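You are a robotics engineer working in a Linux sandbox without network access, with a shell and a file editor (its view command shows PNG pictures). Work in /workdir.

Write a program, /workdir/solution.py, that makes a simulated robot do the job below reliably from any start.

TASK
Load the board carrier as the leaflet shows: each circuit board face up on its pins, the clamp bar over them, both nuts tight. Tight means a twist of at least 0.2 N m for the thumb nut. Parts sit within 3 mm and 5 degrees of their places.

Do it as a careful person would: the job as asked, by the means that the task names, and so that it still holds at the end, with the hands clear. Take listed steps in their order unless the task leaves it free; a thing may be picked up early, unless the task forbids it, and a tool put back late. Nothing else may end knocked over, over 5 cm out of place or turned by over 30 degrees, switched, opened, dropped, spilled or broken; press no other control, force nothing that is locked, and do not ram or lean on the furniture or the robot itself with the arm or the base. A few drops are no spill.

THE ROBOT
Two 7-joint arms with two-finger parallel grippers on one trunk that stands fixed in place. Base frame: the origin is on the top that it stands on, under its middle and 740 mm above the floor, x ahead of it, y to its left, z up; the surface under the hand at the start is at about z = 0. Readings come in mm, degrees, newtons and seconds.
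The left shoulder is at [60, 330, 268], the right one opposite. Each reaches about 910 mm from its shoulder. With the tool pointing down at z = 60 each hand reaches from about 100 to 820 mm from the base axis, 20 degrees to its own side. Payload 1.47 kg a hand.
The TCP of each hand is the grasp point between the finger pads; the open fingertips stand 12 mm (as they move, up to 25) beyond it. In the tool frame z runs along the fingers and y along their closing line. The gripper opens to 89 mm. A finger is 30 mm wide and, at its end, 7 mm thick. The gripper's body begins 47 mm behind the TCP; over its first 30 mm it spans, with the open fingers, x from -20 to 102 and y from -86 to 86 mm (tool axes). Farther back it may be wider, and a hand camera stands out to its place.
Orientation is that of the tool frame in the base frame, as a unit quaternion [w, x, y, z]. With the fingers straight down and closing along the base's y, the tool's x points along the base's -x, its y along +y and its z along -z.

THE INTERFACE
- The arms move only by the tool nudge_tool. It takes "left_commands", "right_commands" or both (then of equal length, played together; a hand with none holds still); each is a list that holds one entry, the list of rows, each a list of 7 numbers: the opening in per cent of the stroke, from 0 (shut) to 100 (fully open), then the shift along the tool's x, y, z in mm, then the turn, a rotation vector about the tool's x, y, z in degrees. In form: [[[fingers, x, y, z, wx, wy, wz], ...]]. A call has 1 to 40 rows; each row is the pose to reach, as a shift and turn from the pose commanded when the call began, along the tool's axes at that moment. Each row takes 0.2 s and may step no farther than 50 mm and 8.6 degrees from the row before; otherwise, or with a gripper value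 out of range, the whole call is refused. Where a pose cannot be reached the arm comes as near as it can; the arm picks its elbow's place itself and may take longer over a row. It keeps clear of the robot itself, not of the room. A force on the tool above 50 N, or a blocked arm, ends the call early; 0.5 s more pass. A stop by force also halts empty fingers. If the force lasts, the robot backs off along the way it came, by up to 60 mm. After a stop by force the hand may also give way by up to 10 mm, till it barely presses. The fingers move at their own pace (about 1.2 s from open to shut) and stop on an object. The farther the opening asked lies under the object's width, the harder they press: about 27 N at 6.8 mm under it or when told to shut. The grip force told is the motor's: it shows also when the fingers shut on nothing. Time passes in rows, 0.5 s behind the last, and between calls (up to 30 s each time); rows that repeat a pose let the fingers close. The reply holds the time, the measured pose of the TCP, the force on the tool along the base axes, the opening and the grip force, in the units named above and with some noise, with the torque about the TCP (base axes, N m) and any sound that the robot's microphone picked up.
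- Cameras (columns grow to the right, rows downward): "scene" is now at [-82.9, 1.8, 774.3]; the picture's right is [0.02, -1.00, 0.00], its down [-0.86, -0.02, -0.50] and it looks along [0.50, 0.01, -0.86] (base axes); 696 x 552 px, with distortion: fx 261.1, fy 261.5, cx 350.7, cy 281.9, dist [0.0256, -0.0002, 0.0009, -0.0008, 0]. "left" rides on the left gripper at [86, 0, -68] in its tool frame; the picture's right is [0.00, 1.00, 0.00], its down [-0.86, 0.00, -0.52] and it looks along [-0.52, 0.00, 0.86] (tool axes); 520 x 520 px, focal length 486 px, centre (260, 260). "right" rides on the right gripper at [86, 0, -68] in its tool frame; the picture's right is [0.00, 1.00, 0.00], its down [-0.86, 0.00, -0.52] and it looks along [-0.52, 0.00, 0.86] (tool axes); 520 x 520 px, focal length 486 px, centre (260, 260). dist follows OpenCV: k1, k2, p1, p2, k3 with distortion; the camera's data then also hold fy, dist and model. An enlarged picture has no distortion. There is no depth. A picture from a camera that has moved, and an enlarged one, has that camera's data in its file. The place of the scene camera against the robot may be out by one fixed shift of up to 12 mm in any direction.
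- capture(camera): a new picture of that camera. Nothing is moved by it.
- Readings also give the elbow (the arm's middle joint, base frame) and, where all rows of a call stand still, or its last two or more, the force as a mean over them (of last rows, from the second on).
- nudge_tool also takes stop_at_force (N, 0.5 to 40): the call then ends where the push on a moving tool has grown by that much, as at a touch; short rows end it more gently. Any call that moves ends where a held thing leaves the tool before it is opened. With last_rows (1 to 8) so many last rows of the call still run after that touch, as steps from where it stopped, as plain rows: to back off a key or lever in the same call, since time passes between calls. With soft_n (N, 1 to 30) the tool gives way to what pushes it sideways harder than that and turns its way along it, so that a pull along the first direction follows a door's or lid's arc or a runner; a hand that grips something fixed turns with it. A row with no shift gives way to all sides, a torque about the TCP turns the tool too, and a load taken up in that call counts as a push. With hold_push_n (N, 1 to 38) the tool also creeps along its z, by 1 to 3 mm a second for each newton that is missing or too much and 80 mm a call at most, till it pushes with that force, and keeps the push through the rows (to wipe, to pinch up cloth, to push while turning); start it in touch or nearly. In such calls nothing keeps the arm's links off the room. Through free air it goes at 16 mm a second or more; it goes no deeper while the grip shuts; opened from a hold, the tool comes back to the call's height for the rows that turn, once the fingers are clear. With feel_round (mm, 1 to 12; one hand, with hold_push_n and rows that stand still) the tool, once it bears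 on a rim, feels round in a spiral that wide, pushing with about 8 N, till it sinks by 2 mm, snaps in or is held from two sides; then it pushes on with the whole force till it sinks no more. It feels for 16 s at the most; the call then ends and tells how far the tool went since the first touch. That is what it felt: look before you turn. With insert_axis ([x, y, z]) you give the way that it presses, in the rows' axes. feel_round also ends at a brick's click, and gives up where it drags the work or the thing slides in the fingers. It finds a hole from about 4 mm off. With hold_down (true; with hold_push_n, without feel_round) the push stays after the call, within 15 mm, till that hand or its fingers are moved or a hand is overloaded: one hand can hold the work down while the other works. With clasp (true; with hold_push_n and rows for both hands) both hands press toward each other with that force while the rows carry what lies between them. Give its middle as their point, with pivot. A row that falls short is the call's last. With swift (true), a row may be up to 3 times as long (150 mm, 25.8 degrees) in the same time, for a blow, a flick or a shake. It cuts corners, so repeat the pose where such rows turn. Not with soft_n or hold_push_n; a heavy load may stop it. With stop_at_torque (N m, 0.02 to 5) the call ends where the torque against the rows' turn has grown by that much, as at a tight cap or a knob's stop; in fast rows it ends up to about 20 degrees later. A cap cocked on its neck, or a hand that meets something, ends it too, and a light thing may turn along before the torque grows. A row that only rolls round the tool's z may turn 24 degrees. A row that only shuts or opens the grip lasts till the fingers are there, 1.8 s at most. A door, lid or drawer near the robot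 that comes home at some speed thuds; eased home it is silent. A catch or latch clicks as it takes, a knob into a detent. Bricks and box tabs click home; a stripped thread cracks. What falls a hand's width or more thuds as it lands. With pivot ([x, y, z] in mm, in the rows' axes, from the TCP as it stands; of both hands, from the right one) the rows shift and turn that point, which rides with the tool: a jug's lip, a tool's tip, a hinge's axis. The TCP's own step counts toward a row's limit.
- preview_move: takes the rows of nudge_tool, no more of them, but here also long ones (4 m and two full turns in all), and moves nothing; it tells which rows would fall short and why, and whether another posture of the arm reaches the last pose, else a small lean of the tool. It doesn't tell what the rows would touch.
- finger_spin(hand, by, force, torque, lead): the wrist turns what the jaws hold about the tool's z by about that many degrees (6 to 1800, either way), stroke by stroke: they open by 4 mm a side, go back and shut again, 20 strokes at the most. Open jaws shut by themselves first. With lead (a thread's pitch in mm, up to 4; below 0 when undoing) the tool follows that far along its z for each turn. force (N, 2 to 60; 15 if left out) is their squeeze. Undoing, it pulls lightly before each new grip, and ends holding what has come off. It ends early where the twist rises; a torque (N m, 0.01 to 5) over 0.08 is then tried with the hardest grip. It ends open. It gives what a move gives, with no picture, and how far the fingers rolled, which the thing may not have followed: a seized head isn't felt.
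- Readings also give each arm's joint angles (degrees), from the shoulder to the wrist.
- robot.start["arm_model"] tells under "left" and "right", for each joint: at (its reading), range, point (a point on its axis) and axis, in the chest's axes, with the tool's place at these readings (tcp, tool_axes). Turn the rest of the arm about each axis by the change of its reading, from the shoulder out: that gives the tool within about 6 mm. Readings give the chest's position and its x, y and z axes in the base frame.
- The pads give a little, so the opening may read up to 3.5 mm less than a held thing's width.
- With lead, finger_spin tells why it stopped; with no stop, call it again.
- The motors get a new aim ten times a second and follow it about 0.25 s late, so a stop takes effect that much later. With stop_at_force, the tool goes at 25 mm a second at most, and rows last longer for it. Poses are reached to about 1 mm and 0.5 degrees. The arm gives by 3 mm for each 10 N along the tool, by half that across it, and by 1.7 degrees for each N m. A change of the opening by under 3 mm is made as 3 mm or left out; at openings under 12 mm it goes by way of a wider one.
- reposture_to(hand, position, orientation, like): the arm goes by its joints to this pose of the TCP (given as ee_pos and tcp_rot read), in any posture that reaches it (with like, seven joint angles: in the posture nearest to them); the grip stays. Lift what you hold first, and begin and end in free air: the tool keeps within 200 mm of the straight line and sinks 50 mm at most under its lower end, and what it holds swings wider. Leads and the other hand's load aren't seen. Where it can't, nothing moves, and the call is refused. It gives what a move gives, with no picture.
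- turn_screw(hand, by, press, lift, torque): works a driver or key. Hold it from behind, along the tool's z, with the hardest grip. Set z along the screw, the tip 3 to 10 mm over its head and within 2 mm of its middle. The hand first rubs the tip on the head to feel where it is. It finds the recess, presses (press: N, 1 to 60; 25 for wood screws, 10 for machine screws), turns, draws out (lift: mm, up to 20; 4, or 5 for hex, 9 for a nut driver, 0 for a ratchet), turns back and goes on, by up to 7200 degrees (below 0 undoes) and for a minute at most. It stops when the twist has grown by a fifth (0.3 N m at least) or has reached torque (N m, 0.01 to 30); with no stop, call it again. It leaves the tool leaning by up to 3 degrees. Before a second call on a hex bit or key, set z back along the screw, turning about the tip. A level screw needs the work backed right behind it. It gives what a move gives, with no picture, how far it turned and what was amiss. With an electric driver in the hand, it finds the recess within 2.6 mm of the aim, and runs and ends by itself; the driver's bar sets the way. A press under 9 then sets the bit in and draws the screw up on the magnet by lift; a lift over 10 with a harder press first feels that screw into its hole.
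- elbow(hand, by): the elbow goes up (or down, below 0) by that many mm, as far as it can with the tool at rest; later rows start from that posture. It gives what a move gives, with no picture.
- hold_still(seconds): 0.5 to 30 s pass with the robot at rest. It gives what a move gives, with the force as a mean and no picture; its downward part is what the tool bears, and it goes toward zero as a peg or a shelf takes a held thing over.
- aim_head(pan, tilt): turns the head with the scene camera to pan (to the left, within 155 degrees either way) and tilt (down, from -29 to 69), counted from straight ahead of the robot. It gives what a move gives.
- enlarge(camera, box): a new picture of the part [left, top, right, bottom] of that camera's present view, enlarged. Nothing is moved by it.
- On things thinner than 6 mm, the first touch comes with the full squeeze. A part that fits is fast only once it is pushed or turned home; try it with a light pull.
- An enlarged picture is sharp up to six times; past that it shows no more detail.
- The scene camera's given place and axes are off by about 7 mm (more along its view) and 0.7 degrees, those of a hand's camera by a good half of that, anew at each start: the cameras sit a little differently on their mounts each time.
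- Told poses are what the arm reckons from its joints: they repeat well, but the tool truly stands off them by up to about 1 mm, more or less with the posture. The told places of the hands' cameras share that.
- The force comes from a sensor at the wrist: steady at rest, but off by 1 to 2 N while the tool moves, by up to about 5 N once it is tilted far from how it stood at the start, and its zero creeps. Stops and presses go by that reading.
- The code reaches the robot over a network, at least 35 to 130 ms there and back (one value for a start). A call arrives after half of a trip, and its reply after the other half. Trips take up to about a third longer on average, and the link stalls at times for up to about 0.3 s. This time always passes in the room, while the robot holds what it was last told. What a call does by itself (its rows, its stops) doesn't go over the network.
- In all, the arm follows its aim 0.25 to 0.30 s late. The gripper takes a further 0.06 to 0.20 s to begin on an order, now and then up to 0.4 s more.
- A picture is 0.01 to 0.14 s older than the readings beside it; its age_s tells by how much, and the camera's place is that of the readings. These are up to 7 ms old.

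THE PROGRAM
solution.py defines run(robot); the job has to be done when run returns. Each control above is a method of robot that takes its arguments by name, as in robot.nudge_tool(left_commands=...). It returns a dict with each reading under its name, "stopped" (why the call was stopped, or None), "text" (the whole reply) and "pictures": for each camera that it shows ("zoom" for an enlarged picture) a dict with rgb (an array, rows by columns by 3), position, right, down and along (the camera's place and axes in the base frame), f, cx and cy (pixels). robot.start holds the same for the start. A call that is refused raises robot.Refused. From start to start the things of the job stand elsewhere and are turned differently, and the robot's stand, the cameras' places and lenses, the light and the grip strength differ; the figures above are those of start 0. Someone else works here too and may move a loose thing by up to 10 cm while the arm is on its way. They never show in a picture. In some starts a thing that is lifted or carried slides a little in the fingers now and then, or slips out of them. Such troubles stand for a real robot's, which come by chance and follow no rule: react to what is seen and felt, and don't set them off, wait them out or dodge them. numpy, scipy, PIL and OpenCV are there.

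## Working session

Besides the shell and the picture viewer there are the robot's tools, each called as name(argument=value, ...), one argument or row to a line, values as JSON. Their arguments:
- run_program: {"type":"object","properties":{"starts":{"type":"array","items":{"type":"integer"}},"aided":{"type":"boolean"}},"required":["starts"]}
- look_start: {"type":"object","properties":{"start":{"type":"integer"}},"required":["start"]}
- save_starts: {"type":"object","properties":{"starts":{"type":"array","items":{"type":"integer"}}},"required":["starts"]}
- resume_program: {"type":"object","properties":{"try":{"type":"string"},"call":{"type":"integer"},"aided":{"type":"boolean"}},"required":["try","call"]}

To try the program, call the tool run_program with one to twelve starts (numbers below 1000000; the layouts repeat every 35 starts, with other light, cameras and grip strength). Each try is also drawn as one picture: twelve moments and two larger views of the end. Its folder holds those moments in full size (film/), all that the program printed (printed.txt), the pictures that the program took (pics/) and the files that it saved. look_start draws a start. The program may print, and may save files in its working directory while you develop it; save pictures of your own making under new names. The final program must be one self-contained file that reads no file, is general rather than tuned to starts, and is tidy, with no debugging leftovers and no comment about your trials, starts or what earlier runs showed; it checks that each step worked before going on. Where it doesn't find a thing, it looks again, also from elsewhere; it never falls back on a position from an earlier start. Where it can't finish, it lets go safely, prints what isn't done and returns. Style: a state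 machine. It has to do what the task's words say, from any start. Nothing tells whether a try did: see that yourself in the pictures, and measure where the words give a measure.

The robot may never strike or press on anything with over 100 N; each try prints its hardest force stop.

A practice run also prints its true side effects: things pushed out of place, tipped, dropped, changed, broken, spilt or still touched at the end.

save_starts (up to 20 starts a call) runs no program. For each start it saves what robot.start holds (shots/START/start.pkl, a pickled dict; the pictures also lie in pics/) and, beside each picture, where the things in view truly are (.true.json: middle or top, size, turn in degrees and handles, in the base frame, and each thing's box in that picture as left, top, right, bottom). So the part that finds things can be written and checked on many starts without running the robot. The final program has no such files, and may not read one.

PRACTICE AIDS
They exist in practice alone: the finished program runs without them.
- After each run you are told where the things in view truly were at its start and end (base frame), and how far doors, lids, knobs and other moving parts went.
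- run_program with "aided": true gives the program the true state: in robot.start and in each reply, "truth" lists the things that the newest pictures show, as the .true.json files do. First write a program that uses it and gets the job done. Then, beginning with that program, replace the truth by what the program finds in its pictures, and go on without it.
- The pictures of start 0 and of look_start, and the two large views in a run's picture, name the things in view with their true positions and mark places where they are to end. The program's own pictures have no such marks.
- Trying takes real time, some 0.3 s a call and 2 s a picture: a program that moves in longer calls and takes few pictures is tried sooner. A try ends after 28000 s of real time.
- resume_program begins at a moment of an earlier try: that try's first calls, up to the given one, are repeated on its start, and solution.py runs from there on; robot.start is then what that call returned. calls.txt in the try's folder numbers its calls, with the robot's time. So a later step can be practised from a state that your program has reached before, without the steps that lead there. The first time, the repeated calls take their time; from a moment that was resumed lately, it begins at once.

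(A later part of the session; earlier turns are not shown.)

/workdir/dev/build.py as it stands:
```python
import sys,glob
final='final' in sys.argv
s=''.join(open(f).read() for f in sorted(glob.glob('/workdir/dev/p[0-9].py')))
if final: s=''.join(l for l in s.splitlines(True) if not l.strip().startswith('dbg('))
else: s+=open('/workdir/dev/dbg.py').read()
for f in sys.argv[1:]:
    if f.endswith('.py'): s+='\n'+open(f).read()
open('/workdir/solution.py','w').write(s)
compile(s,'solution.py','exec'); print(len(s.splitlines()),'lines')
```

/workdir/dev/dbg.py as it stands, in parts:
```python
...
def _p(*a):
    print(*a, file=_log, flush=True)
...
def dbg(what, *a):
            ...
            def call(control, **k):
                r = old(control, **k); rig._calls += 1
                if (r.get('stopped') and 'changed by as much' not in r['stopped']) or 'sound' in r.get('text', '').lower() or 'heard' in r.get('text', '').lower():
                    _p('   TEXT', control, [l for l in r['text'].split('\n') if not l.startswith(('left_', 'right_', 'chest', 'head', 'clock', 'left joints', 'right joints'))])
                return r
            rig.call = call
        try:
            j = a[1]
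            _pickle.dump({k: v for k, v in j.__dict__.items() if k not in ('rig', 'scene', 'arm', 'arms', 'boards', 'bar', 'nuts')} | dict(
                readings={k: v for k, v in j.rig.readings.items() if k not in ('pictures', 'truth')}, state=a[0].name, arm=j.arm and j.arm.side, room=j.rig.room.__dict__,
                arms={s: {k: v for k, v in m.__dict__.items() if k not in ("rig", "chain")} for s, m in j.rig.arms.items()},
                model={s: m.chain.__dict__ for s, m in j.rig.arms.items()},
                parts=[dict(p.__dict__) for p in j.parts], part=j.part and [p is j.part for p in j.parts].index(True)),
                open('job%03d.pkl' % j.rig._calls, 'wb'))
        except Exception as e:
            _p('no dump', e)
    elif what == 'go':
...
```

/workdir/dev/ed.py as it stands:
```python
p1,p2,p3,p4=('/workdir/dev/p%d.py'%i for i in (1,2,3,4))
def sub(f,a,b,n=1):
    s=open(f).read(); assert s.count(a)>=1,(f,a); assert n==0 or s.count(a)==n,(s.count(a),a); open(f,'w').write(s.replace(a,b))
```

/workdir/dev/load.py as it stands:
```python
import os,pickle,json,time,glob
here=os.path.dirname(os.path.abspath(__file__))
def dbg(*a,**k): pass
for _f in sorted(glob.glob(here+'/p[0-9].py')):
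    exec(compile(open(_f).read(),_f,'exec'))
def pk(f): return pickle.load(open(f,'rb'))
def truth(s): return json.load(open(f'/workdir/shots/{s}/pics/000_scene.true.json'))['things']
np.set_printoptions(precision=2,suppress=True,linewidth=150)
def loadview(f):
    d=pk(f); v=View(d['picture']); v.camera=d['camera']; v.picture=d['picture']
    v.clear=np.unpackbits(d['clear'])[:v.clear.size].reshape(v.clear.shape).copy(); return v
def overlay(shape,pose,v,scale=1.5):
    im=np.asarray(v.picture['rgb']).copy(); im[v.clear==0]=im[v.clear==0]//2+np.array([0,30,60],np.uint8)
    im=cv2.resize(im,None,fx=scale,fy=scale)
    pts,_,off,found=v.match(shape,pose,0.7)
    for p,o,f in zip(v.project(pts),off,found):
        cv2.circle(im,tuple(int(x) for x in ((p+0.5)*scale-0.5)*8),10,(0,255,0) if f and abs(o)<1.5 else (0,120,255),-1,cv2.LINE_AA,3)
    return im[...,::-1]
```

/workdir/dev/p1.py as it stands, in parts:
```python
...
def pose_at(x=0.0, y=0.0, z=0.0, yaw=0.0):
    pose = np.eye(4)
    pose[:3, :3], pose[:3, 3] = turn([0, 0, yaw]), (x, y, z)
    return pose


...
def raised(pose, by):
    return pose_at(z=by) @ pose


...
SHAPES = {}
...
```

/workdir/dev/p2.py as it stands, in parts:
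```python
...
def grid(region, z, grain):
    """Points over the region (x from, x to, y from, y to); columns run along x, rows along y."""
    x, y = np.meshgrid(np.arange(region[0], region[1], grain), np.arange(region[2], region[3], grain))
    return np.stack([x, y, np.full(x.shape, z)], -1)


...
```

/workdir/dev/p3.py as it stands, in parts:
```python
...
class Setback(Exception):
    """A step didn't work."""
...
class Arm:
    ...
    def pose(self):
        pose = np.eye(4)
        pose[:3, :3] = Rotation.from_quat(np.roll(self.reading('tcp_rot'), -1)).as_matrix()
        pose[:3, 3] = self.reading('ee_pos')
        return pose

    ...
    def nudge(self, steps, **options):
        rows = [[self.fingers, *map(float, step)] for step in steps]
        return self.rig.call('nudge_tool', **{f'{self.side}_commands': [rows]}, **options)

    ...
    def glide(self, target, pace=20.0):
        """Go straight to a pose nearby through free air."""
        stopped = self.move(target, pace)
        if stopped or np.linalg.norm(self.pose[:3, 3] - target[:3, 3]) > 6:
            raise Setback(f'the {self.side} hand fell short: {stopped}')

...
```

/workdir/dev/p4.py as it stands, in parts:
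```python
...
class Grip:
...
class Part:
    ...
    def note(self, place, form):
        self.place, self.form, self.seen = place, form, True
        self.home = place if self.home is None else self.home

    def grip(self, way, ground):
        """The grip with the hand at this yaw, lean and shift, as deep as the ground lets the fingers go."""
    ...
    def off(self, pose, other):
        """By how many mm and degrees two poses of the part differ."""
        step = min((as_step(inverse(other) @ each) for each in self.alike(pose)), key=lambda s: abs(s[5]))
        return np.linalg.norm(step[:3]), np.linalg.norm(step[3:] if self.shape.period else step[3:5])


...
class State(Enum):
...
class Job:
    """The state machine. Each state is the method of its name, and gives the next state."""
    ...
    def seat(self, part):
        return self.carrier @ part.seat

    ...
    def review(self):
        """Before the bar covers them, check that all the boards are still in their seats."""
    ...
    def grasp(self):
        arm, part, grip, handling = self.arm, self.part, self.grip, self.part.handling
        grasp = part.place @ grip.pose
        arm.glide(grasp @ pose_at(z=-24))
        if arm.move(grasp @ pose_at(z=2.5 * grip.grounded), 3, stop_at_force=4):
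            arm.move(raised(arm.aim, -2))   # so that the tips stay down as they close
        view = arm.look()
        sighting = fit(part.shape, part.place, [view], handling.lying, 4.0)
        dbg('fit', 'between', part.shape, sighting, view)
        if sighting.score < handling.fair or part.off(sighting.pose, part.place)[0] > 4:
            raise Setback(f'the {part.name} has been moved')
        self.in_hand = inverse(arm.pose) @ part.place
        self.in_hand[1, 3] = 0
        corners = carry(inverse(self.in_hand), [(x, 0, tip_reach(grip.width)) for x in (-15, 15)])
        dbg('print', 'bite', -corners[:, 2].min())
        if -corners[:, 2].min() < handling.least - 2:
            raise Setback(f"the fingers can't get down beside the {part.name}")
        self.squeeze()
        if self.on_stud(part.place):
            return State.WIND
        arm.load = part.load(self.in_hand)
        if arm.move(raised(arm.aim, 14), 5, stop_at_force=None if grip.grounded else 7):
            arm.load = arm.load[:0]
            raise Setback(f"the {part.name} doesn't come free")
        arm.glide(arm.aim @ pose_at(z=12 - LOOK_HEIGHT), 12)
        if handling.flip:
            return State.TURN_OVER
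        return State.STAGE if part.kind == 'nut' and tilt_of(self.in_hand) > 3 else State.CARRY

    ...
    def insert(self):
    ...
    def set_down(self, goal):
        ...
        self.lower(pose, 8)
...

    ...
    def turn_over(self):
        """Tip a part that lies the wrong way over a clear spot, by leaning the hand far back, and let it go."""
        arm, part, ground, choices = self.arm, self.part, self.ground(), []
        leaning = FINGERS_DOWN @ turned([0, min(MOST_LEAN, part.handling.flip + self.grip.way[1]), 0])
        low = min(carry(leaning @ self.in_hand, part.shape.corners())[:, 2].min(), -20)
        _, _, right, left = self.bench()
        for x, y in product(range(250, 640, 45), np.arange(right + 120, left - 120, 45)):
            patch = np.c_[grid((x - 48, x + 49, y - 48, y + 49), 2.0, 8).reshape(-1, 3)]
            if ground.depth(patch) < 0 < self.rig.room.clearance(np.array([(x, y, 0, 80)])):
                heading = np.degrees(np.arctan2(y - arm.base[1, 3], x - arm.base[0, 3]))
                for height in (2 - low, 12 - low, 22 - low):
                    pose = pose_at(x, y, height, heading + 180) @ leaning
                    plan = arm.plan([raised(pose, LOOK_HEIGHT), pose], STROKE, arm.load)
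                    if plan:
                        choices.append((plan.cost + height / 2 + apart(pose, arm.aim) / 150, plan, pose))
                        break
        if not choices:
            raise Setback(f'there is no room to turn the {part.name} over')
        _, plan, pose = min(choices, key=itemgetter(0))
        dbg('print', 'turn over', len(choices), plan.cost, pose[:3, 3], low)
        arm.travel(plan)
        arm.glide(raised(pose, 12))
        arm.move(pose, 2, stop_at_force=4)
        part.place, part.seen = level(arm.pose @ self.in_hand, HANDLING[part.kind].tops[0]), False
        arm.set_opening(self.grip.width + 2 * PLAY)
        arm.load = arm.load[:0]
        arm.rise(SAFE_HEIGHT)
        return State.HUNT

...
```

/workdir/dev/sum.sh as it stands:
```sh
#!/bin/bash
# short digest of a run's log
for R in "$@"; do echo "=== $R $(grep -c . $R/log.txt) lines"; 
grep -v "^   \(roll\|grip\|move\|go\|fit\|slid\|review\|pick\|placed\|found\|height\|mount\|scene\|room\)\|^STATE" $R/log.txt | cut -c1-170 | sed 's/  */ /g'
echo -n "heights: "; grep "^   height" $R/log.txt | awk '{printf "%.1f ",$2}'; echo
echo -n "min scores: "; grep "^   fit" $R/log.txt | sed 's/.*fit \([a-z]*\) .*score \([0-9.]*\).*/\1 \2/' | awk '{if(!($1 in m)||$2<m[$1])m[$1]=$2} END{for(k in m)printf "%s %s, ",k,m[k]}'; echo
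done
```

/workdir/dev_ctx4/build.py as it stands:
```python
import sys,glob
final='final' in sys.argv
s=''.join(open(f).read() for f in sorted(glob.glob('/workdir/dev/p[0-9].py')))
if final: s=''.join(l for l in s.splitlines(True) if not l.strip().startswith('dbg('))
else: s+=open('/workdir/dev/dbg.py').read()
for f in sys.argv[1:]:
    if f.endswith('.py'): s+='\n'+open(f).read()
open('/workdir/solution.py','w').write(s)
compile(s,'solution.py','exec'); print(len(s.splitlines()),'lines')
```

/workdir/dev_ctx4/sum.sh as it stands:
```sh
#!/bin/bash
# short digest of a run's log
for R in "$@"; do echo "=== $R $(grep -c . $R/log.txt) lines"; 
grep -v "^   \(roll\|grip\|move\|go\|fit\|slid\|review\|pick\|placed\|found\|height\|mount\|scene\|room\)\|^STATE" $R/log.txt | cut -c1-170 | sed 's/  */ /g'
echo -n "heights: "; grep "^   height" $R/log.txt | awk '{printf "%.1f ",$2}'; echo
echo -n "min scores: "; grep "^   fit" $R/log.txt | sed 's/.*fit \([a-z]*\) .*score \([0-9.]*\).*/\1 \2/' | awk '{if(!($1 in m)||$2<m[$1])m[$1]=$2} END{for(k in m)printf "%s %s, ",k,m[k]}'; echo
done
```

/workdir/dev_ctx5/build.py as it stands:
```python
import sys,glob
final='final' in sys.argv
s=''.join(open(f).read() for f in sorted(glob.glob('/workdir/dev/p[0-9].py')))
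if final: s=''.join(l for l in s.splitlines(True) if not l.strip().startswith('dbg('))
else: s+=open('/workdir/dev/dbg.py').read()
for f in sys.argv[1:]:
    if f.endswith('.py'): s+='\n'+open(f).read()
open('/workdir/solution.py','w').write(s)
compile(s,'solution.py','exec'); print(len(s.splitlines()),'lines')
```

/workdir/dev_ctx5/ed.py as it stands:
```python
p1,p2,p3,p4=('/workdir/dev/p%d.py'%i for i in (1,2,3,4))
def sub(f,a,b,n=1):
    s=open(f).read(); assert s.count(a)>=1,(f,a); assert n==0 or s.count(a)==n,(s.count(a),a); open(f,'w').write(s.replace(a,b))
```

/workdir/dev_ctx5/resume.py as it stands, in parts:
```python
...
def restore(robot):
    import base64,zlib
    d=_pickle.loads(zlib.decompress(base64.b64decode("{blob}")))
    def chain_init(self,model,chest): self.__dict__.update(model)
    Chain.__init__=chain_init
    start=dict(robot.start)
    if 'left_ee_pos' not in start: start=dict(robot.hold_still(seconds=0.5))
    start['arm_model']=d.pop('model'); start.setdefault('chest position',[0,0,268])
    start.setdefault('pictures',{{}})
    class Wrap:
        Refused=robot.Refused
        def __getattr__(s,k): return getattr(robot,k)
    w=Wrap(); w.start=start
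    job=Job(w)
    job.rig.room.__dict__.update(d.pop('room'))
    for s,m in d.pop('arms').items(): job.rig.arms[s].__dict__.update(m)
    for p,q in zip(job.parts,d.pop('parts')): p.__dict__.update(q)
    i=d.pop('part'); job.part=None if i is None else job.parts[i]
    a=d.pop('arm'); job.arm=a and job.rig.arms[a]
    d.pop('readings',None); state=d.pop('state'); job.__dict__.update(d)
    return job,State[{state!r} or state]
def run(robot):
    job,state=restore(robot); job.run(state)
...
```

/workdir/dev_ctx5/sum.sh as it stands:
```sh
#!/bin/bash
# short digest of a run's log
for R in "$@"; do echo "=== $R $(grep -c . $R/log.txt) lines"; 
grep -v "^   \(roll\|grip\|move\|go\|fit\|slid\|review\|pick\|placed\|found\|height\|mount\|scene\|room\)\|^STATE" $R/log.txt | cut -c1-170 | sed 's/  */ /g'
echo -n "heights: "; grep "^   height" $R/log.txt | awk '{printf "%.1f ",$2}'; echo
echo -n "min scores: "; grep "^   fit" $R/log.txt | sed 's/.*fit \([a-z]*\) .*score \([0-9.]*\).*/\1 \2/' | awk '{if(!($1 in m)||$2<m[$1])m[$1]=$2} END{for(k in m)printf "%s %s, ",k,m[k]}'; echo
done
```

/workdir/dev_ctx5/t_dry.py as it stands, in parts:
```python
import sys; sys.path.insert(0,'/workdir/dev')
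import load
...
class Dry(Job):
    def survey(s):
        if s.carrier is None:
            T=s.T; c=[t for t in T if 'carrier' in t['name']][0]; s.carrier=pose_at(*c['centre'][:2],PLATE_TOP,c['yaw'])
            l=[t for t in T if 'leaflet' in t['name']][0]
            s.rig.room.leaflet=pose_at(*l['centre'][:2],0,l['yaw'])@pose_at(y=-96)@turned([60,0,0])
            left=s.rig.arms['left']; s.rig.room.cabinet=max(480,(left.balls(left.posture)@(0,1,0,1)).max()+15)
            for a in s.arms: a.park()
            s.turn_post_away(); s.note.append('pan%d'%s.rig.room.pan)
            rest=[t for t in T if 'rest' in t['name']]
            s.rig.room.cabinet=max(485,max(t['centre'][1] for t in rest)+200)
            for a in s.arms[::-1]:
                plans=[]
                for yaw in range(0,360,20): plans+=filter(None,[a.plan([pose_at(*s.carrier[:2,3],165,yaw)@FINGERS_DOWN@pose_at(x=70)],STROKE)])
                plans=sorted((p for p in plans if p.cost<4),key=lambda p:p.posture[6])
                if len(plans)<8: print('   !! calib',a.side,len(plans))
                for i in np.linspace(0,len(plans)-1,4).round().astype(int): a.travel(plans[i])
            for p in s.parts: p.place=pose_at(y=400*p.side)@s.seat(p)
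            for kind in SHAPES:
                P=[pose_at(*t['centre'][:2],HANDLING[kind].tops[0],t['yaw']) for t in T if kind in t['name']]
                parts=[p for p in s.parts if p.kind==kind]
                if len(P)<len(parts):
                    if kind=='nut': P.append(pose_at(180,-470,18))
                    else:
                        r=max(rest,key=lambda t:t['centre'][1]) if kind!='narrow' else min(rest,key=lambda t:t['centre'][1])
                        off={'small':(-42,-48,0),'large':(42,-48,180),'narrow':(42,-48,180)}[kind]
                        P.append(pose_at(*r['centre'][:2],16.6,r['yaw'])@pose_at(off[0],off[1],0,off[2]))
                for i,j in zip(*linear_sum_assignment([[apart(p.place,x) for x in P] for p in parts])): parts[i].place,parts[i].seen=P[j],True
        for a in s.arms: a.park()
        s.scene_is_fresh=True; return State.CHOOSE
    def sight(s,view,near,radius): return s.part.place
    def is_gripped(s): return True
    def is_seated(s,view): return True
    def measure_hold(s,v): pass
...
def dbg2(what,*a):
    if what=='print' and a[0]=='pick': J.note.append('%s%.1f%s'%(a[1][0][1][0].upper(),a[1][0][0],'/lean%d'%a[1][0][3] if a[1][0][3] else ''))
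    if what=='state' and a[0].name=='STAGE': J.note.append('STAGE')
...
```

```bash
cd /workdir; cat > /tmp/e1.py <<'EOF'
import sys; sys.path.insert(0,'/workdir/dev')
from ed import *
sub(p4,"stop_at_force=None if grip.grounded else 7","stop_at_force=30 if grip.grounded else 7")
sub(p4,"patch = np.c_[grid((x - 48, x + 49, y - 48, y + 49), 2.0, 8).reshape(-1, 3)]","patch = grid((x - 48, x + 49, y - 48, y + 49), 2.0, 8).reshape(-1, 3)")
f='/workdir/dev/t_dry.py'
sub(f,"for kind in SHAPES:","s.rig.room.carrier=s.carrier\n            for kind in {p.kind for p in s.parts}:")
sub(f,"parts[i].place,parts[i].seen=P[j],True","parts[i].note(P[j],kind)")
sub(f,"s.scene_is_fresh=True; return State.CHOOSE","return State.CHOOSE\n    def review(s):\n        s.survey(); s.reviewed=True; return State.CHOOSE")
sub(f,"def sight(s,view,near,radius): return s.part.place","def sight(s,view,near,radius): return True")
sub(f,"def is_seated(s,view): return True","def is_seated(s,view): return True")
sub(f,"""J.note.append('%s%.1f%s'%(a[1][0][1][0].upper(),a[1][0][0],'/lean%d'%a[1][0][3] if a[1][0][3] else ''))""","""J.note.append('%s%.1f%s'%(a[1][0][1][0].upper(),a[1][0][0],'/%d,%d,%d'%a[1][0][2] if a[1][0][2][1] or a[1][0][2][2] or (J.part in J.boards and a[1][0][2][0]%180==0) else ''))""")
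EOF
python /tmp/e1.py; python dev/t_dry.py 0 5 2>&1 | tail -20
```

```text
== 0 The carrier is loaded.
    pan3 L2.1 R1.9 R2.7 L2.4 R2.2 R1.6 R2.5 R1.7 R2.2 L-0.2 arc 285/310 R1.5 arc 285/305 R-0.9 arc 280/305 R-1.5 arc 280/305 | room 24 go 49 cab 485 24s
== 5 The carrier is loaded.
    pan3 L5.1 L4.1 L5.2 L12.0/90,-15,0 R2.8 R2.2 L2.7 R2.6 L2.5 L-0.8 arc 280/305 R12.1/210,-15,0 STAGE R-0.9 arc 40/65 R-1.4 arc 270/305 R0.5 arc 165/205 | room 6 go 46 cab 574 27s
```

```bash
cd /workdir; python dev/build.py; (python dev/t_dry.py $(seq 1 34) > /tmp/dry.txt 2>&1 &) ; echo started
```

```text
1763 lines
started
```

run_program(
  starts=[0],
  aided=true,
)

```text
start 0: the program ran to its end; ended at 653 s after 363 calls; force stops 0; side effects: none; picture: runs/027_start0/film.png
truly, at the start (base frame, mm): board carrier middle [325.0, -30.0, 20.0], turned -81.0 degrees; narrow circuit board middle [352.0, 340.0, 16.0], turned -68.0 degrees; large circuit board middle [384.0, -288.0, 16.0], turned -117.0 degrees; small circuit board middle [263.0, 305.0, 16.0], turned -68.0 degrees; square circuit board middle [383.0, 262.0, 16.0], turned -68.0 degrees; square circuit board middle [469.0, -331.0, 16.0], turned 63.0 degrees; narrow circuit board middle [345.0, -362.0, 16.0], turned 63.0 degrees; large circuit board middle [294.0, 227.0, 16.0], turned 112.0 degrees; small circuit board middle [431.0, -406.0, 16.0], turned 63.0 degrees; clamp bar middle [473.0, -31.0, 6.0], turned -91.0 degrees; thumb nut middle [532.0, 242.0, 9.0], turned 94.0 degrees; thumb nut middle [523.0, -158.0, 9.0], turned -129.0 degrees; board rest middle [407.0, -347.0, 8.0], turned -117.0 degrees; board rest middle [323.0, 284.0, 8.0], turned -68.0 degrees; leaflet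 middle [662.0, -39.0, 133.0], turned -91.0 degrees
truly, at the end (base frame, mm): board carrier middle [324.0, -30.0, 20.0], turned -81.0 degrees; narrow circuit board middle [351.0, 84.0, 22.0], turned -81.0 degrees; large circuit board middle [362.0, 15.0, 22.0], turned -81.0 degrees; small circuit board middle [362.0, -55.0, 22.0], turned -80.0 degrees; square circuit board middle [373.0, -125.0, 22.0], turned -81.0 degrees; square circuit board middle [276.0, 65.0, 22.0], turned 99.0 degrees; narrow circuit board middle [276.0, -6.0, 22.0], turned 99.0 degrees; large circuit board middle [287.0, -75.0, 22.0], turned 99.0 degrees; small circuit board middle [309.0, -143.0, 22.0], turned 99.0 degrees; clamp bar middle [325.0, -30.0, 29.0], turned -81.0 degrees; thumb nut middle [301.0, 114.0, 44.0], turned 139.0 degrees; thumb nut middle [348.0, -174.0, 43.0], turned -95.0 degrees
The carrier is loaded.
```

```bash
cd /workdir; cat /tmp/dry.txt; bash dev/sum.sh runs/027_start0
```

```text
== 1 The carrier is loaded.
    pan3 L2.6 L4.0 R3.9 R3.5 L3.7 L5.8 R3.7 R4.4 R2.2 R-0.4 arc 280/305 R0.1 arc 285/305 R-1.1 arc 285/310 L-0.9 arc 265/305 | room 26 go 47 cab 493 24s
== 2    !! jump 71.7377176277219 [-18.93   4.67  57.21 150.93  -8.73  26.81  44.  ] [-106.09    9.36  145.13  148.92   -8.47   39.09   44.  ]
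The carrier is loaded.
    pan3 L2.7 L8.5/-90,-15,0 R3.0 L2.4 L3.7 R9.7/90,-15,0 R2.4 R3.7 R4.4 L4.8 arc 265/305 R-0.8 arc 265/305 L-0.7 arc 265/305 R-1.0 arc 280/305 | room 8 go 60 cab 485 22s
== 3 The carrier is loaded.
    pan3 L2.5 L4.5 L2.0 L2.2 L3.4 L12.0 L2.0 R5.5/90,-15,0 R2.1 R-0.1 arc 260/305 R0.3 arc 285/310 R-0.8 arc 265/310 L-0.4 arc 275/310 | room 7 go 47 cab 485 27s
== 4    !! jump 73.10988094075627 [100.03   5.06 -56.6  151.12   9.52  26.4   38.  ] [ 70.4   -8.66 -28.96 149.26  -6.72  38.52  50.  ]
The carrier is loaded.
    pan3 L3.9 R2.0 L2.6 L2.0 R1.9 L6.2/90,-15,0 L3.3 L2.3 L2.3 L3.4 arc 270/305 R-0.2 arc 275/305 R0.2 arc 290/305 R-1.1 arc 280/305 | room 34 go 49 cab 703 29s
== 5 The carrier is loaded.
    pan3 L5.1 L4.1 L5.2 L12.0/90,-15,0 R2.8 R2.2 L2.7 R2.6 L2.5 L-0.8 arc 280/305 R12.1/210,-15,0 STAGE R-0.9 arc 40/65 R-1.4 arc 270/305 R0.5 arc 165/205 | room 6 go 46 cab 574 29s
== 6 The carrier is loaded.
    pan3 L2.2 L3.0 L2.2 R3.9 R3.3 L3.6 R3.5 R3.8 R3.9 R2.6 arc 285/305 R8.1/150,-15,0 STAGE R-0.8 arc 245/305 R-1.0 arc 285/310 R-0.5 arc 240/305 | room 19 go 48 cab 532 29s
== 7    !! jump 73.8448744616506 [ 47.25 -10.46   2.34 152.24   0.69  38.22 -68.  ] [-32.17  -0.62  86.28 151.55   1.28  28.51 -64.  ]
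The carrier is loaded.
    pan3 L2.1 L3.2 L6.2 L9.4 L3.3 L3.5 R4.4 R4.5 R3.4 R-0.8 arc 285/310 L6.2/180,-15,0 STAGE R1.2 arc 135/155 R-0.8 arc 290/305 R1.1 arc 135/155 | room 11 go 51 cab 560 29s
== 8 The carrier is loaded.
    pan3 L3.3 L2.4 L8.4/-90,-15,0 R3.1 R2.2 L4.2 R3.3 L3.0 L3.2 L-1.1 arc 270/305 R-0.3 arc 270/305 L-1.2 arc 265/305 R-1.2 arc 275/310 | room 23 go 51 cab 556 24s
== 9 The carrier is loaded.
    pan35 L2.4 R3.2 R3.9 L2.4 R3.4 R3.4 R3.3 R7.3/180,0,0 L4.7 L-0.2 arc 280/305 R3.3 arc 180/205 R-1.1 arc 290/305 L1.5 arc 80/145 | room 6 go 49 cab 485 23s
== 10 The carrier is loaded.
    pan3 L10.0/-90,15,0 R2.3 L3.1 L2.1 R2.3 L2.8 L5.8/90,-15,0 L2.6 L4.5 R0.4 arc 55/115 R-0.9 arc 275/305 R0.6 arc 125/165 L-0.8 arc 265/310 | room 7 go 47 cab 663 25s
== 11 The carrier is loaded.
    pan3 L2.1 R2.1 L3.5 L1.8 R2.5 R1.9 R2.7 R2.1 L3.5 L5.5/150,-15,0 STAGE R-0.6 arc 275/310 L6.9/300,-15,0 STAGE L-1.3 arc 275/310 L-0.3 arc 265/305 L-1.0 arc 275/305 | room 23 go 47 cab 553 38s
== 12    !! jump 72.7760208152558 [106.67   4.77 -57.76 150.89   8.95  26.85  40.  ] [ 77.82  -8.94 -30.78 148.92  -7.26  39.    52.  ]
The carrier is loaded.
    pan3 L2.2 R1.8 L2.6 L2.5 R2.2 L3.0 R3.1 R1.7 L2.5 L-0.3 arc 275/310 R1.7 arc 265/305 L-1.1 arc 275/310 R-0.8 arc 285/305 | room 19 go 51 cab 541 23s
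== 13    !! jump 70.35224992427861 [ 60.95 -11.55  -5.45 153.27  -1.77  38.24  58.  ] [132.66  -0.87 -81.25 151.66  -1.81  28.48  54.  ]
   !! jump 75.85105152605817 [113.22   4.66 -60.08 151.74   9.15  26.23  46.  ] [ 79.66  -9.25 -28.53 149.85  -7.09  38.51  58.  ]
   !! jump 70.45472194886474 [-61.02  -2.58 106.86 146.58   4.57  32.75 -44.  ] [ 13.18  -9.23  32.17 143.59   7.    44.46 -46.  ]
The carrier is loaded.
    pan3 L2.2 R2.3 L2.0 L2.1 R2.7 R1.8 L2.0 R2.6 L3.0 R0.5 arc 270/305 R0.9 arc 290/305 L-1.1 arc 270/305 L-0.9 arc 270/305 | room 29 go 47 cab 593 21s
== 14 The carrier is loaded.
    pan3 L1.9 L2.7 L5.1/-90,-15,0 L1.7 R2.3 L3.1 R3.0 R2.0 L4.1 L-0.9 arc 265/305 L2.3 arc 275/310 L-1.4 arc 265/305 R-1.0 arc 285/305 | room 20 go 47 cab 533 18s
== 15    !! jump 70.74268430582167 [137.75   5.59 -75.37 142.81   9.2   36.13  80.  ] [105.6   -6.9  -43.61 140.38  -6.75  44.83  92.  ]
The carrier is loaded.
    pan3 L7.2 L3.4 R3.8 R3.3 R3.3 R3.3 R3.7 R2.0 L2.7 R6.0/120,15,0 STAGE L-0.4 arc 220/305 R1.4 arc 270/305 L-0.6 arc 280/305 L-1.3 arc 275/305 | room 18 go 52 cab 500 38s
== 16 The carrier is loaded.
    pan3 R7.8 R3.5 R10.1 R3.4 R2.5 R3.5 R3.4 R2.2 R4.1 R3.0 arc 260/305 L9.6/60,-15,0 STAGE R-1.0 arc 265/305 L-0.5 arc 280/305 L-0.7 arc 265/305 | room 15 go 57 cab 487 30s
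== 17 The carrier is loaded.
    pan3 R3.1 L2.9 R8.7 R2.6 R2.0 L3.2 R2.9 R2.9 R4.8 L0.2 arc 270/305 R1.9 arc 260/305 L-0.8 arc 265/305 L-0.7 arc 280/305 | room 12 go 57 cab 492 20s
== 18    !! jump 71.53477710732484 [-78.25 -20.4  105.29 162.36 -32.32 -17.41  56.  ] [ -7.96 -16.84  36.71 168.28 -31.9   -1.44  52.  ]
The carrier is loaded.
    pan3 L2.2 R2.6 L5.8 L6.2 L3.2 R3.0 L12.6/-90,28,0 R2.7 R5.1 R-0.7 arc 270/305 R0.3 arc 260/305 R-1.2 arc 275/305 L-1.1 arc 280/305 | room 34 go 53 cab 629 29s
== 19 The carrier is loaded.
    pan3 L3.4 L2.5 R3.2 L2.5 R2.3 L3.0 R2.8 R1.8 L2.8 L0.5 arc 275/310 R5.2/120,-15,0 STAGE R-1.1 arc 270/305 R-0.8 arc 275/310 R-1.4 arc 270/305 | room 36 go 60 cab 494 43s
== 20 The carrier is loaded.
    pan3 R3.0 L4.4 R8.0/-90,-15,0 R2.6 L3.5 R9.1/90,-15,0 R2.9 R3.3 R2.8 L-0.2 arc 275/305 R-0.8 arc 270/305 L-0.9 arc 270/305 R-1.0 arc 265/305 | room 21 go 58 cab 485 23s
== 21 The carrier is loaded.
    pan3 L2.7 L3.9 R3.8 R3.3 R3.8 R5.7/90,-15,0 R3.4 R1.9 R2.4 R5.3/240,15,0 STAGE L0.3 arc 175/305 L-0.1 arc 275/310 L-0.6 arc 275/305 L-1.2 arc 270/305 | room 12 go 52 cab 485 31s
== 22 The carrier is loaded.
    pan3 L2.7 L3.2 L3.3 L6.4 L3.4 R11.3/90,-15,0 L2.7 R5.2 R3.4 R-0.9 arc 260/305 L8.4 arc 275/310 R-0.9 arc 285/310 R0.6 arc 95/260 | room 9 go 53 cab 485 21s
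== 23 The carrier is loaded.
    pan3 L1.9 L2.4 L5.1/-90,-15,0 L1.7 R1.8 L4.7 R3.1 L2.8 L3.5 L0.9 arc 280/305 L-0.7 arc 270/305 L-1.2 arc 280/305 L-1.0 arc 270/305 | room 20 go 50 cab 604 23s
== 24 The carrier is loaded.
    pan3 R4.9 L3.7 R8.1 R3.4 R2.6 L4.0 R3.7 R2.4 L2.5 L0.1 arc 280/305 L-0.1 arc 270/305 L-0.8 arc 285/310 L-0.8 arc 270/305 | room 19 go 49 cab 487 24s
== 25 The carrier is loaded.
    pan3 L2.3 L5.5 R3.0 L2.7 L2.8 R6.9/90,-15,0 R2.6 R2.7 R3.5 L-0.1 arc 275/310 R-0.0 arc 265/310 R-1.1 arc 280/305 R-1.4 arc 265/305 | room 22 go 47 cab 485 22s
== 26 The carrier is loaded.
    pan3 L2.1 L2.9 R3.3 L2.0 R2.4 L3.4 R2.8 R8.0/180,0,0 R3.4 L-0.6 arc 270/305 R6.0/120,-15,0 STAGE R1.7 arc 25/60 R-0.9 arc 270/305 L0.0 arc 85/170 | room 6 go 54 cab 485 32s
== 27 The carrier is loaded.
    pan3 L4.7 R2.2 L3.6 L2.2 R3.9 L3.3 L5.7 R2.5 L4.9 L1.7 arc 280/305 R-0.1 arc 280/305 L-1.2 arc 175/200 L-1.0 arc 275/305 | room 6 go 46 cab 598 25s
== 28 The carrier is loaded.
    pan3 L2.0 L2.8 L7.0 L1.8 L2.7 L2.9 R3.0 R2.9 L2.8 L-1.1 arc 270/305 L-0.9 arc 280/305 L-1.4 arc 270/305 R-0.8 arc 265/305 | room 35 go 44 cab 533 25s
== 29 The carrier is loaded.
    pan3 L2.6 L6.0 R4.8 R3.4 R6.1 R6.1/90,-15,0 R3.4 R2.0 R2.3 L1.9 arc 55/175 R1.7 arc 275/305 L0.8 arc 145/175 L-0.7 arc 285/305 | room 9 go 53 cab 490 24s
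== 30 The carrier is loaded.
    pan3 L2.8 L2.4 L6.7 R3.3 R2.0 L8.0/90,-15,0 R3.4 L3.0 L2.3 L-1.1 arc 265/305 R3.2 arc 265/310 L-1.2 arc 275/310 L-0.8 arc 270/305 | room 22 go 50 cab 574 18s
== 31 The carrier is loaded.
    pan3 L4.8 L2.3 L6.7 R3.2 R1.6 L4.1 R7.7/90,-15,0 R2.9 L3.9 R0.1 arc 285/305 R-0.7 arc 270/305 R-0.5 arc 285/305 R-1.6 arc 275/305 | room 22 go 48 cab 586 26s
== 32 The carrier is loaded.
    pan3 L2.2 R2.3 R2.9 L2.0 R2.6 L4.4 R4.9 R2.6 R4.5 R12.0/180,-15,0 STAGE R-1.1 arc 270/305 L-0.4 arc 270/305 L-0.9 arc 275/305 L-1.0 arc 275/305 | room 7 go 52 cab 512 34s
== 33    !! jump 70.75446996770793 [  62.65   -6.07    1.57  147.25    0.27   38.82 -110.  ] [ 142.03    0.47  -73.26  150.81    0.9    29.06 -106.  ]
   !! jump 73.43961400408688 [ 128.31    4.82  -58.26  150.9     9.12   26.85 -112.  ] [  98.34   -8.9   -30.17  148.94   -7.09   38.98 -100.  ]
The carrier is loaded.
    pan3 L8.3 L3.9 R11.9 R3.4 R2.9 R2.1 R4.8 R2.3 R3.7 L-0.2 arc 225/310 L0.2 arc 270/305 L-0.7 arc 285/305 L-0.5 arc 265/305 | room 6 go 52 cab 494 24s
== 34    !! room 0.2817050898349862 narrow board on pad 6 [220.05 158.17  99.7 ]
The carrier is loaded.
    pan3 L2.5 R2.1 L5.4/-90,-15,0 L1.7 R2.2 L9.2 L5.4/90,-15,0 R2.0 L2.8 L1.9 arc 285/310 R-0.8 arc 265/310 R-0.4 arc 280/305 R-1.3 arc 265/310 | room 0 go 46 cab 636 26s
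=== runs/027_start0 636 lines
 cands v013_left [('narrow', 352, 340, 17, 0, 1.0, 1.0), ('narrow', 352, 340, 17, 0, 1.0, 1.0)]
no dump Can't pickle <class '<run_path>.Grip'>: import of module '<run_path>' failed
 bite 6.807110974580802
no dump Can't pickle <class '<run_path>.Grip'>: import of module '<run_path>' failed
no dump Can't pickle <class '<run_path>.Grip'>: import of module '<run_path>' failed
no dump Can't pickle <class '<run_path>.Grip'>: import of module '<run_path>' failed
no dump Can't pickle <class '<run_path>.Grip'>: import of module '<run_path>' failed
no dump Can't pickle <class '<run_path>.Grip'>: import of module '<run_path>' failed
 cands v017_right [('large', 383, -287, 16, 0, 1.0, 1.0), ('large', 383, -287, 16, 0, 1.0, 1.0)]
no dump Can't pickle <class '<run_path>.Grip'>: import of module '<run_path>' failed
 bite 7.429038835089498
no dump Can't pickle <class '<run_path>.Grip'>: import of module '<run_path>' failed
no dump Can't pickle <class '<run_path>.Grip'>: import of module '<run_path>' failed
no dump Can't pickle <class '<run_path>.Grip'>: import of module '<run_path>' failed
no dump Can't pickle <class '<run_path>.Grip'>: import of module '<run_path>' failed
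no dump Can't pickle <class '<run_path>.Grip'>: import of module '<run_path>' failed
 cands v021_right [('small', 261, 305, 17, 0, 1.0, 1.0), ('small', 261, 305, 17, 0, 1.0, 1.0)]
no dump Can't pickle <class '<run_path>.Grip'>: import of module '<run_path>' failed
 bite 7.335053302334529
no dump Can't pickle <class '<run_path>.Grip'>: import of module '<run_path>' failed
no dump Can't pickle <class '<run_path>.Grip'>: import of module '<run_path>' failed
no dump Can't pickle <class '<run_path>.Grip'>: import of module '<run_path>' failed
no dump Can't pickle <class '<run_path>.Grip'>: import of module '<run_path>' failed
no dump Can't pickle <class '<run_path>.Grip'>: import of module '<run_path>' failed
 cands v025_left [('square', 383, 262, 17, 0, 1.0, 1.0), ('square', 383, 262, 17, 0, 1.0, 1.0)]
no dump Can't pickle <class '<run_path>.Grip'>: import of module '<run_path>' failed
 bite 7.5066138532427775
no dump Can't pickle <class '<run_path>.Grip'>: import of module '<run_path>' failed
no dump Can't pickle <class '<run_path>.Grip'>: import of module '<run_path>' failed
no dump Can't pickle <class '<run_path>.Grip'>: import of module '<run_path>' failed
no dump Can't pickle <class '<run_path>.Grip'>: import of module '<run_path>' failed
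no dump Can't pickle <class '<run_path>.Grip'>: import of module '<run_path>' failed
 cands v029_right [('square', 469, -330, 16, 1, 1.0, 1.0), ('square', 469, -330, 16, 1, 1.0, 1.0)]
no dump Can't pickle <class '<run_path>.Grip'>: import of module '<run_path>' failed
 bite 7.800000000000001
no dump Can't pickle <class '<run_path>.Grip'>: import of module '<run_path>' failed
no dump Can't pickle <class '<run_path>.Grip'>: import of module '<run_path>' failed
no dump Can't pickle <class '<run_path>.Grip'>: import of module '<run_path>' failed
no dump Can't pickle <class '<run_path>.Grip'>: import of module '<run_path>' failed
no dump Can't pickle <class '<run_path>.Grip'>: import of module '<run_path>' failed
 cands v033_right [('narrow', 346, -361, 16, 0, 1.0, 1.0), ('narrow', 346, -361, 16, 0, 1.0, 1.0)]
no dump Can't pickle <class '<run_path>.Grip'>: import of module '<run_path>' failed
 bite 7.429136703309474
no dump Can't pickle <class '<run_path>.Grip'>: import of module '<run_path>' failed
no dump Can't pickle <class '<run_path>.Grip'>: import of module '<run_path>' failed
no dump Can't pickle <class '<run_path>.Grip'>: import of module '<run_path>' failed
no dump Can't pickle <class '<run_path>.Grip'>: import of module '<run_path>' failed
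no dump Can't pickle <class '<run_path>.Grip'>: import of module '<run_path>' failed
 cands v037_right [('large', 293, 228, 17, 0, 1.0, 1.0), ('large', 293, 228, 17, 0, 1.0, 1.0)]
no dump Can't pickle <class '<run_path>.Grip'>: import of module '<run_path>' failed
 bite 7.205729900702776
no dump Can't pickle <class '<run_path>.Grip'>: import of module '<run_path>' failed
no dump Can't pickle <class '<run_path>.Grip'>: import of module '<run_path>' failed
no dump Can't pickle <class '<run_path>.Grip'>: import of module '<run_path>' failed
no dump Can't pickle <class '<run_path>.Grip'>: import of module '<run_path>' failed
no dump Can't pickle <class '<run_path>.Grip'>: import of module '<run_path>' failed
 cands v041_right [('small', 431, -405, 16, 0, 1.0, 1.0), ('small', 431, -405, 16, 0, 1.0, 1.0)]
no dump Can't pickle <class '<run_path>.Grip'>: import of module '<run_path>' failed
 bite 7.258302057644485
no dump Can't pickle <class '<run_path>.Grip'>: import of module '<run_path>' failed
no dump Can't pickle <class '<run_path>.Grip'>: import of module '<run_path>' failed
no dump Can't pickle <class '<run_path>.Grip'>: import of module '<run_path>' failed
no dump Can't pickle <class '<run_path>.Grip'>: import of module '<run_path>' failed
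no dump Can't pickle <class '<run_path>.Grip'>: import of module '<run_path>' failed
no dump Can't pickle <class '<run_path>.Grip'>: import of module '<run_path>' failed
no dump Can't pickle <class '<run_path>.Grip'>: import of module '<run_path>' failed
no dump Can't pickle <class '<run_path>.Grip'>: import of module '<run_path>' failed
 cands v049_right [('bar', 474, -30, 13, 0, 1.0, 0.6), ('bar', 474, -30, 13, 0, 1.0, 0.6)]
no dump Can't pickle <class '<run_path>.Grip'>: import of module '<run_path>' failed
 bite 8.74465231650002
no dump Can't pickle <class '<run_path>.Grip'>: import of module '<run_path>' failed
no dump Can't pickle <class '<run_path>.Grip'>: import of module '<run_path>' failed
no dump Can't pickle <class '<run_path>.Grip'>: import of module '<run_path>' failed
no dump Can't pickle <class '<run_path>.Grip'>: import of module '<run_path>' failed
no dump Can't pickle <class '<run_path>.Grip'>: import of module '<run_path>' failed
 cands v053_left [('nut', 533, 242, 18, 0, 0.78, 1.0), ('nut', 533, 242, 18, 0, 0.78, 1.0), ('nut', 533, 242, 18, 0, 0.78, 1.0), ('nut', 533, 242, 18, 0, 0.78, 1.0)]
no dump Can't pickle <class '<run_path>.Grip'>: import of module '<run_path>' failed
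 bite 11.89005497824997
no dump Can't pickle <class '<run_path>.Grip'>: import of module '<run_path>' failed
no dump Can't pickle <class '<run_path>.Grip'>: import of module '<run_path>' failed
no dump Can't pickle <class '<run_path>.Grip'>: import of module '<run_path>' failed
no dump Can't pickle <class '<run_path>.Grip'>: import of module '<run_path>' failed
no dump Can't pickle <class '<run_path>.Grip'>: import of module '<run_path>' failed
no dump Can't pickle <class '<run_path>.Grip'>: import of module '<run_path>' failed
 cands v057_right [('nut', 523, -158, 18, 0, 0.8, 1.0), ('nut', 523, -158, 18, 0, 0.8, 1.0), ('nut', 523, -158, 18, 0, 0.8, 1.0), ('nut', 523, -158, 18, 0, 0.8, 1.0)]
no dump Can't pickle <class '<run_path>.Grip'>: import of module '<run_path>' failed
 bite 11.570370370370366
no dump Can't pickle <class '<run_path>.Grip'>: import of module '<run_path>' failed
no dump Can't pickle <class '<run_path>.Grip'>: import of module '<run_path>' failed
no dump Can't pickle <class '<run_path>.Grip'>: import of module '<run_path>' failed
 TEXT nudge_tool ['stopped in row 4 (right hand): the torque grew by the amount asked; the commanded pose is now the measured one']
 wound 2150.7079800176975 True
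no dump Can't pickle <class '<run_path>.Grip'>: import of module '<run_path>' failed
no dump Can't pickle <class '<run_path>.Grip'>: import of module '<run_path>' failed
no dump Can't pickle <class '<run_path>.Grip'>: import of module '<run_path>' failed
 cands v061_left [('nut', 301, 113, 54, 0, 0.85, 1.0), ('nut', 301, 113, 54, 0, 0.85, 1.0), ('nut', 301, 113, 54, 0, 0.83, 1.0), ('nut_overturned', 301, 115, 56, 0, 0.5
no dump Can't pickle <class '<run_path>.Grip'>: import of module '<run_path>' failed
 bite 11.55339942306699
no dump Can't pickle <class '<run_path>.Grip'>: import of module '<run_path>' failed
 TEXT nudge_tool ['stopped in row 13 (left hand): the torque grew by the amount asked; the commanded pose is now the measured one']
 wound 745.7199817261228 True
no dump Can't pickle <class '<run_path>.Grip'>: import of module '<run_path>' failed
no dump Can't pickle <class '<run_path>.Grip'>: import of module '<run_path>' failed
no dump Can't pickle <class '<run_path>.Grip'>: import of module '<run_path>' failed
 cands v064_right [('nut', 348, -174, 52, 0, 0.77, 1.0), ('nut', 348, -174, 52, 0, 0.77, 1.0), ('nut', 349, -174, 52, 0, 0.77, 1.0), ('nut', 348, -174, 52, 0, 0.77, 1.0
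no dump Can't pickle <class '<run_path>.Grip'>: import of module '<run_path>' failed
 bite 11.594774261932267
no dump Can't pickle <class '<run_path>.Grip'>: import of module '<run_path>' failed
 wound 12.0 True
no dump Can't pickle <class '<run_path>.Grip'>: import of module '<run_path>' failed
no dump Can't pickle <class '<run_path>.Grip'>: import of module '<run_path>' failed
no dump Can't pickle <class '<run_path>.Grip'>: import of module '<run_path>' failed
The carrier is loaded.
heights: 0.4 0.6 0.6 0.9 0.3 0.3 0.7 0.2 -0.2 5.3 5.5 
min scores: square 1.00, small 1.00, narrow 1.00, nut 0.77, placed 0.78, between 0.67, large 1.00, carrier 0.85, held 0.79, bar 1.00, 
```

```bash
cd /workdir; cat > /tmp/e2.py <<'EOF'
import sys; sys.path.insert(0,'/workdir/dev')
from ed import *
f='/workdir/dev/dbg.py'
sub(f,"if k not in ('rig', 'scene', 'arm', 'arms', 'boards', 'bar', 'nuts')} | dict(","if k not in ('rig', 'scene', 'arm', 'arms', 'boards', 'bar', 'nuts')} | dict(grip=j.grip and dict(j.grip.__dict__),")
sub('/workdir/dev/resume.py',"job.__dict__.update(d)\n","job.__dict__.update(d)\n    job.grip=job.grip and Grip(**job.grip)\n")
sub('/workdir/dev/off.py',"d.pop('state'); job.__dict__.update(d)\n","d.pop('state'); job.__dict__.update(d); job.grip=job.grip and Grip(**job.grip)\n")
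EOF
python /tmp/e2.py
cat > dev/x8.py <<'EOF'
# practice: drop parts on their way, see how they land and whether they are taken up again
DROPS = {'board': 1, 'nut': 2, 'bar': 1}
BOARDS = 4
class Practice(Job):
    def truth(self, tag):
        r = self.rig.call('capture', camera='scene')
        t = r.get('truth') or []
        if isinstance(t, dict): t = t.get('scene', t); t = t.get('things', t) if isinstance(t, dict) else t
        for x in t:
            if self.part.kind in x['name']: _p('   TRUTH', tag, x['name'], x['centre'], x.get('yaw'), x.get('tilt'), x['foot_top_z'])
    def carry(self):
        part, arm, rng = self.part, self.arm, _rng[0]
        kind = part.kind if part.kind in ('nut', 'bar') else 'board'
        if _dropped.get(part.name, 0) >= DROPS[kind]:
            if kind == 'board': return Job.carry(self)
            _p('RECOVERED', part.name)
            self.set_down(part.home); _gone.add(part.name); self.setbacks = 0; self.tried = []; self.misses = []
            return State.CHOOSE
        if _dropped.get(part.name): _p('RECOVERED', part.name)
        _dropped[part.name] = _dropped.get(part.name, 0) + 1
        goal = self.seat(part) if kind == 'board' or _dropped[part.name] == 1 else part.home
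        way = goal[:3, 3] - arm.aim[:3, 3]; way[2] = 0
        t = rng.uniform(0.05, 0.95); n = np.linalg.norm(way) + 1e-6
        try:
            arm.glide(pose_at(*(way * t)) @ raised(arm.aim, rng.uniform(10, 40)), 30)
        except Setback as e: _p(e)
        d = arm.aim[:3, :3].T @ (way / n * rng.uniform(10, 30))
        arm.fingers = min(100, (self.grip.width + 8) / .89)
        arm.nudge([[*(d * k), 0, 0, 0] for k in (1, 2, 3)]); arm.aim = arm.pose
        _p('DROPPED', part.name, arm.pose[:3, 3], 't', t)
        _flag[0] = True; self.setbacks = 0; self.tried = []
        raise Setback('dropped')
    def is_carrying(self):
        return not _flag[0] and Job.is_carrying(self)
    def locate(self):
        if _flag[0]:
            _flag[0] = False
            try: self.truth('')
            except Exception as e: _p('no truth', repr(e))
        return Job.locate(self)
    def recover(self):
        state = Job.recover(self)
        if (self.setbacks >= 6 or len(self.tried) > 10) and not self.is_carrying():
            _p('GIVE UP', self.part.name); _gone.add(self.part.name); self.setbacks = 0; self.tried = []; self.misses = []
            return State.SURVEY
        return state
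    def choose(self):
        waiting = [p for p in _order if not p.done and p.name not in _gone]
        if not waiting: return State.FINISH
        self.part = waiting[0]
        return State.APPROACH if self.part.seen else State.HUNT
    def verify(self):
        state = Job.verify(self); _p('RECOVERED', self.part.name); return state
_rng, _dropped, _gone, _flag, _order = [], {}, set(), [False], []
def run(robot):
    _rng.append(np.random.default_rng(int(abs(robot.start['left_ee_pos'][0]) * 1000)))
    job = Practice(robot)
    _order.extend([job.boards[i] for i in _rng[0].permutation(8)[:BOARDS]] + job.nuts + [job.bar])
    job.run()
EOF
python dev/build.py dev/x8.py
```

```text
1823 lines
```

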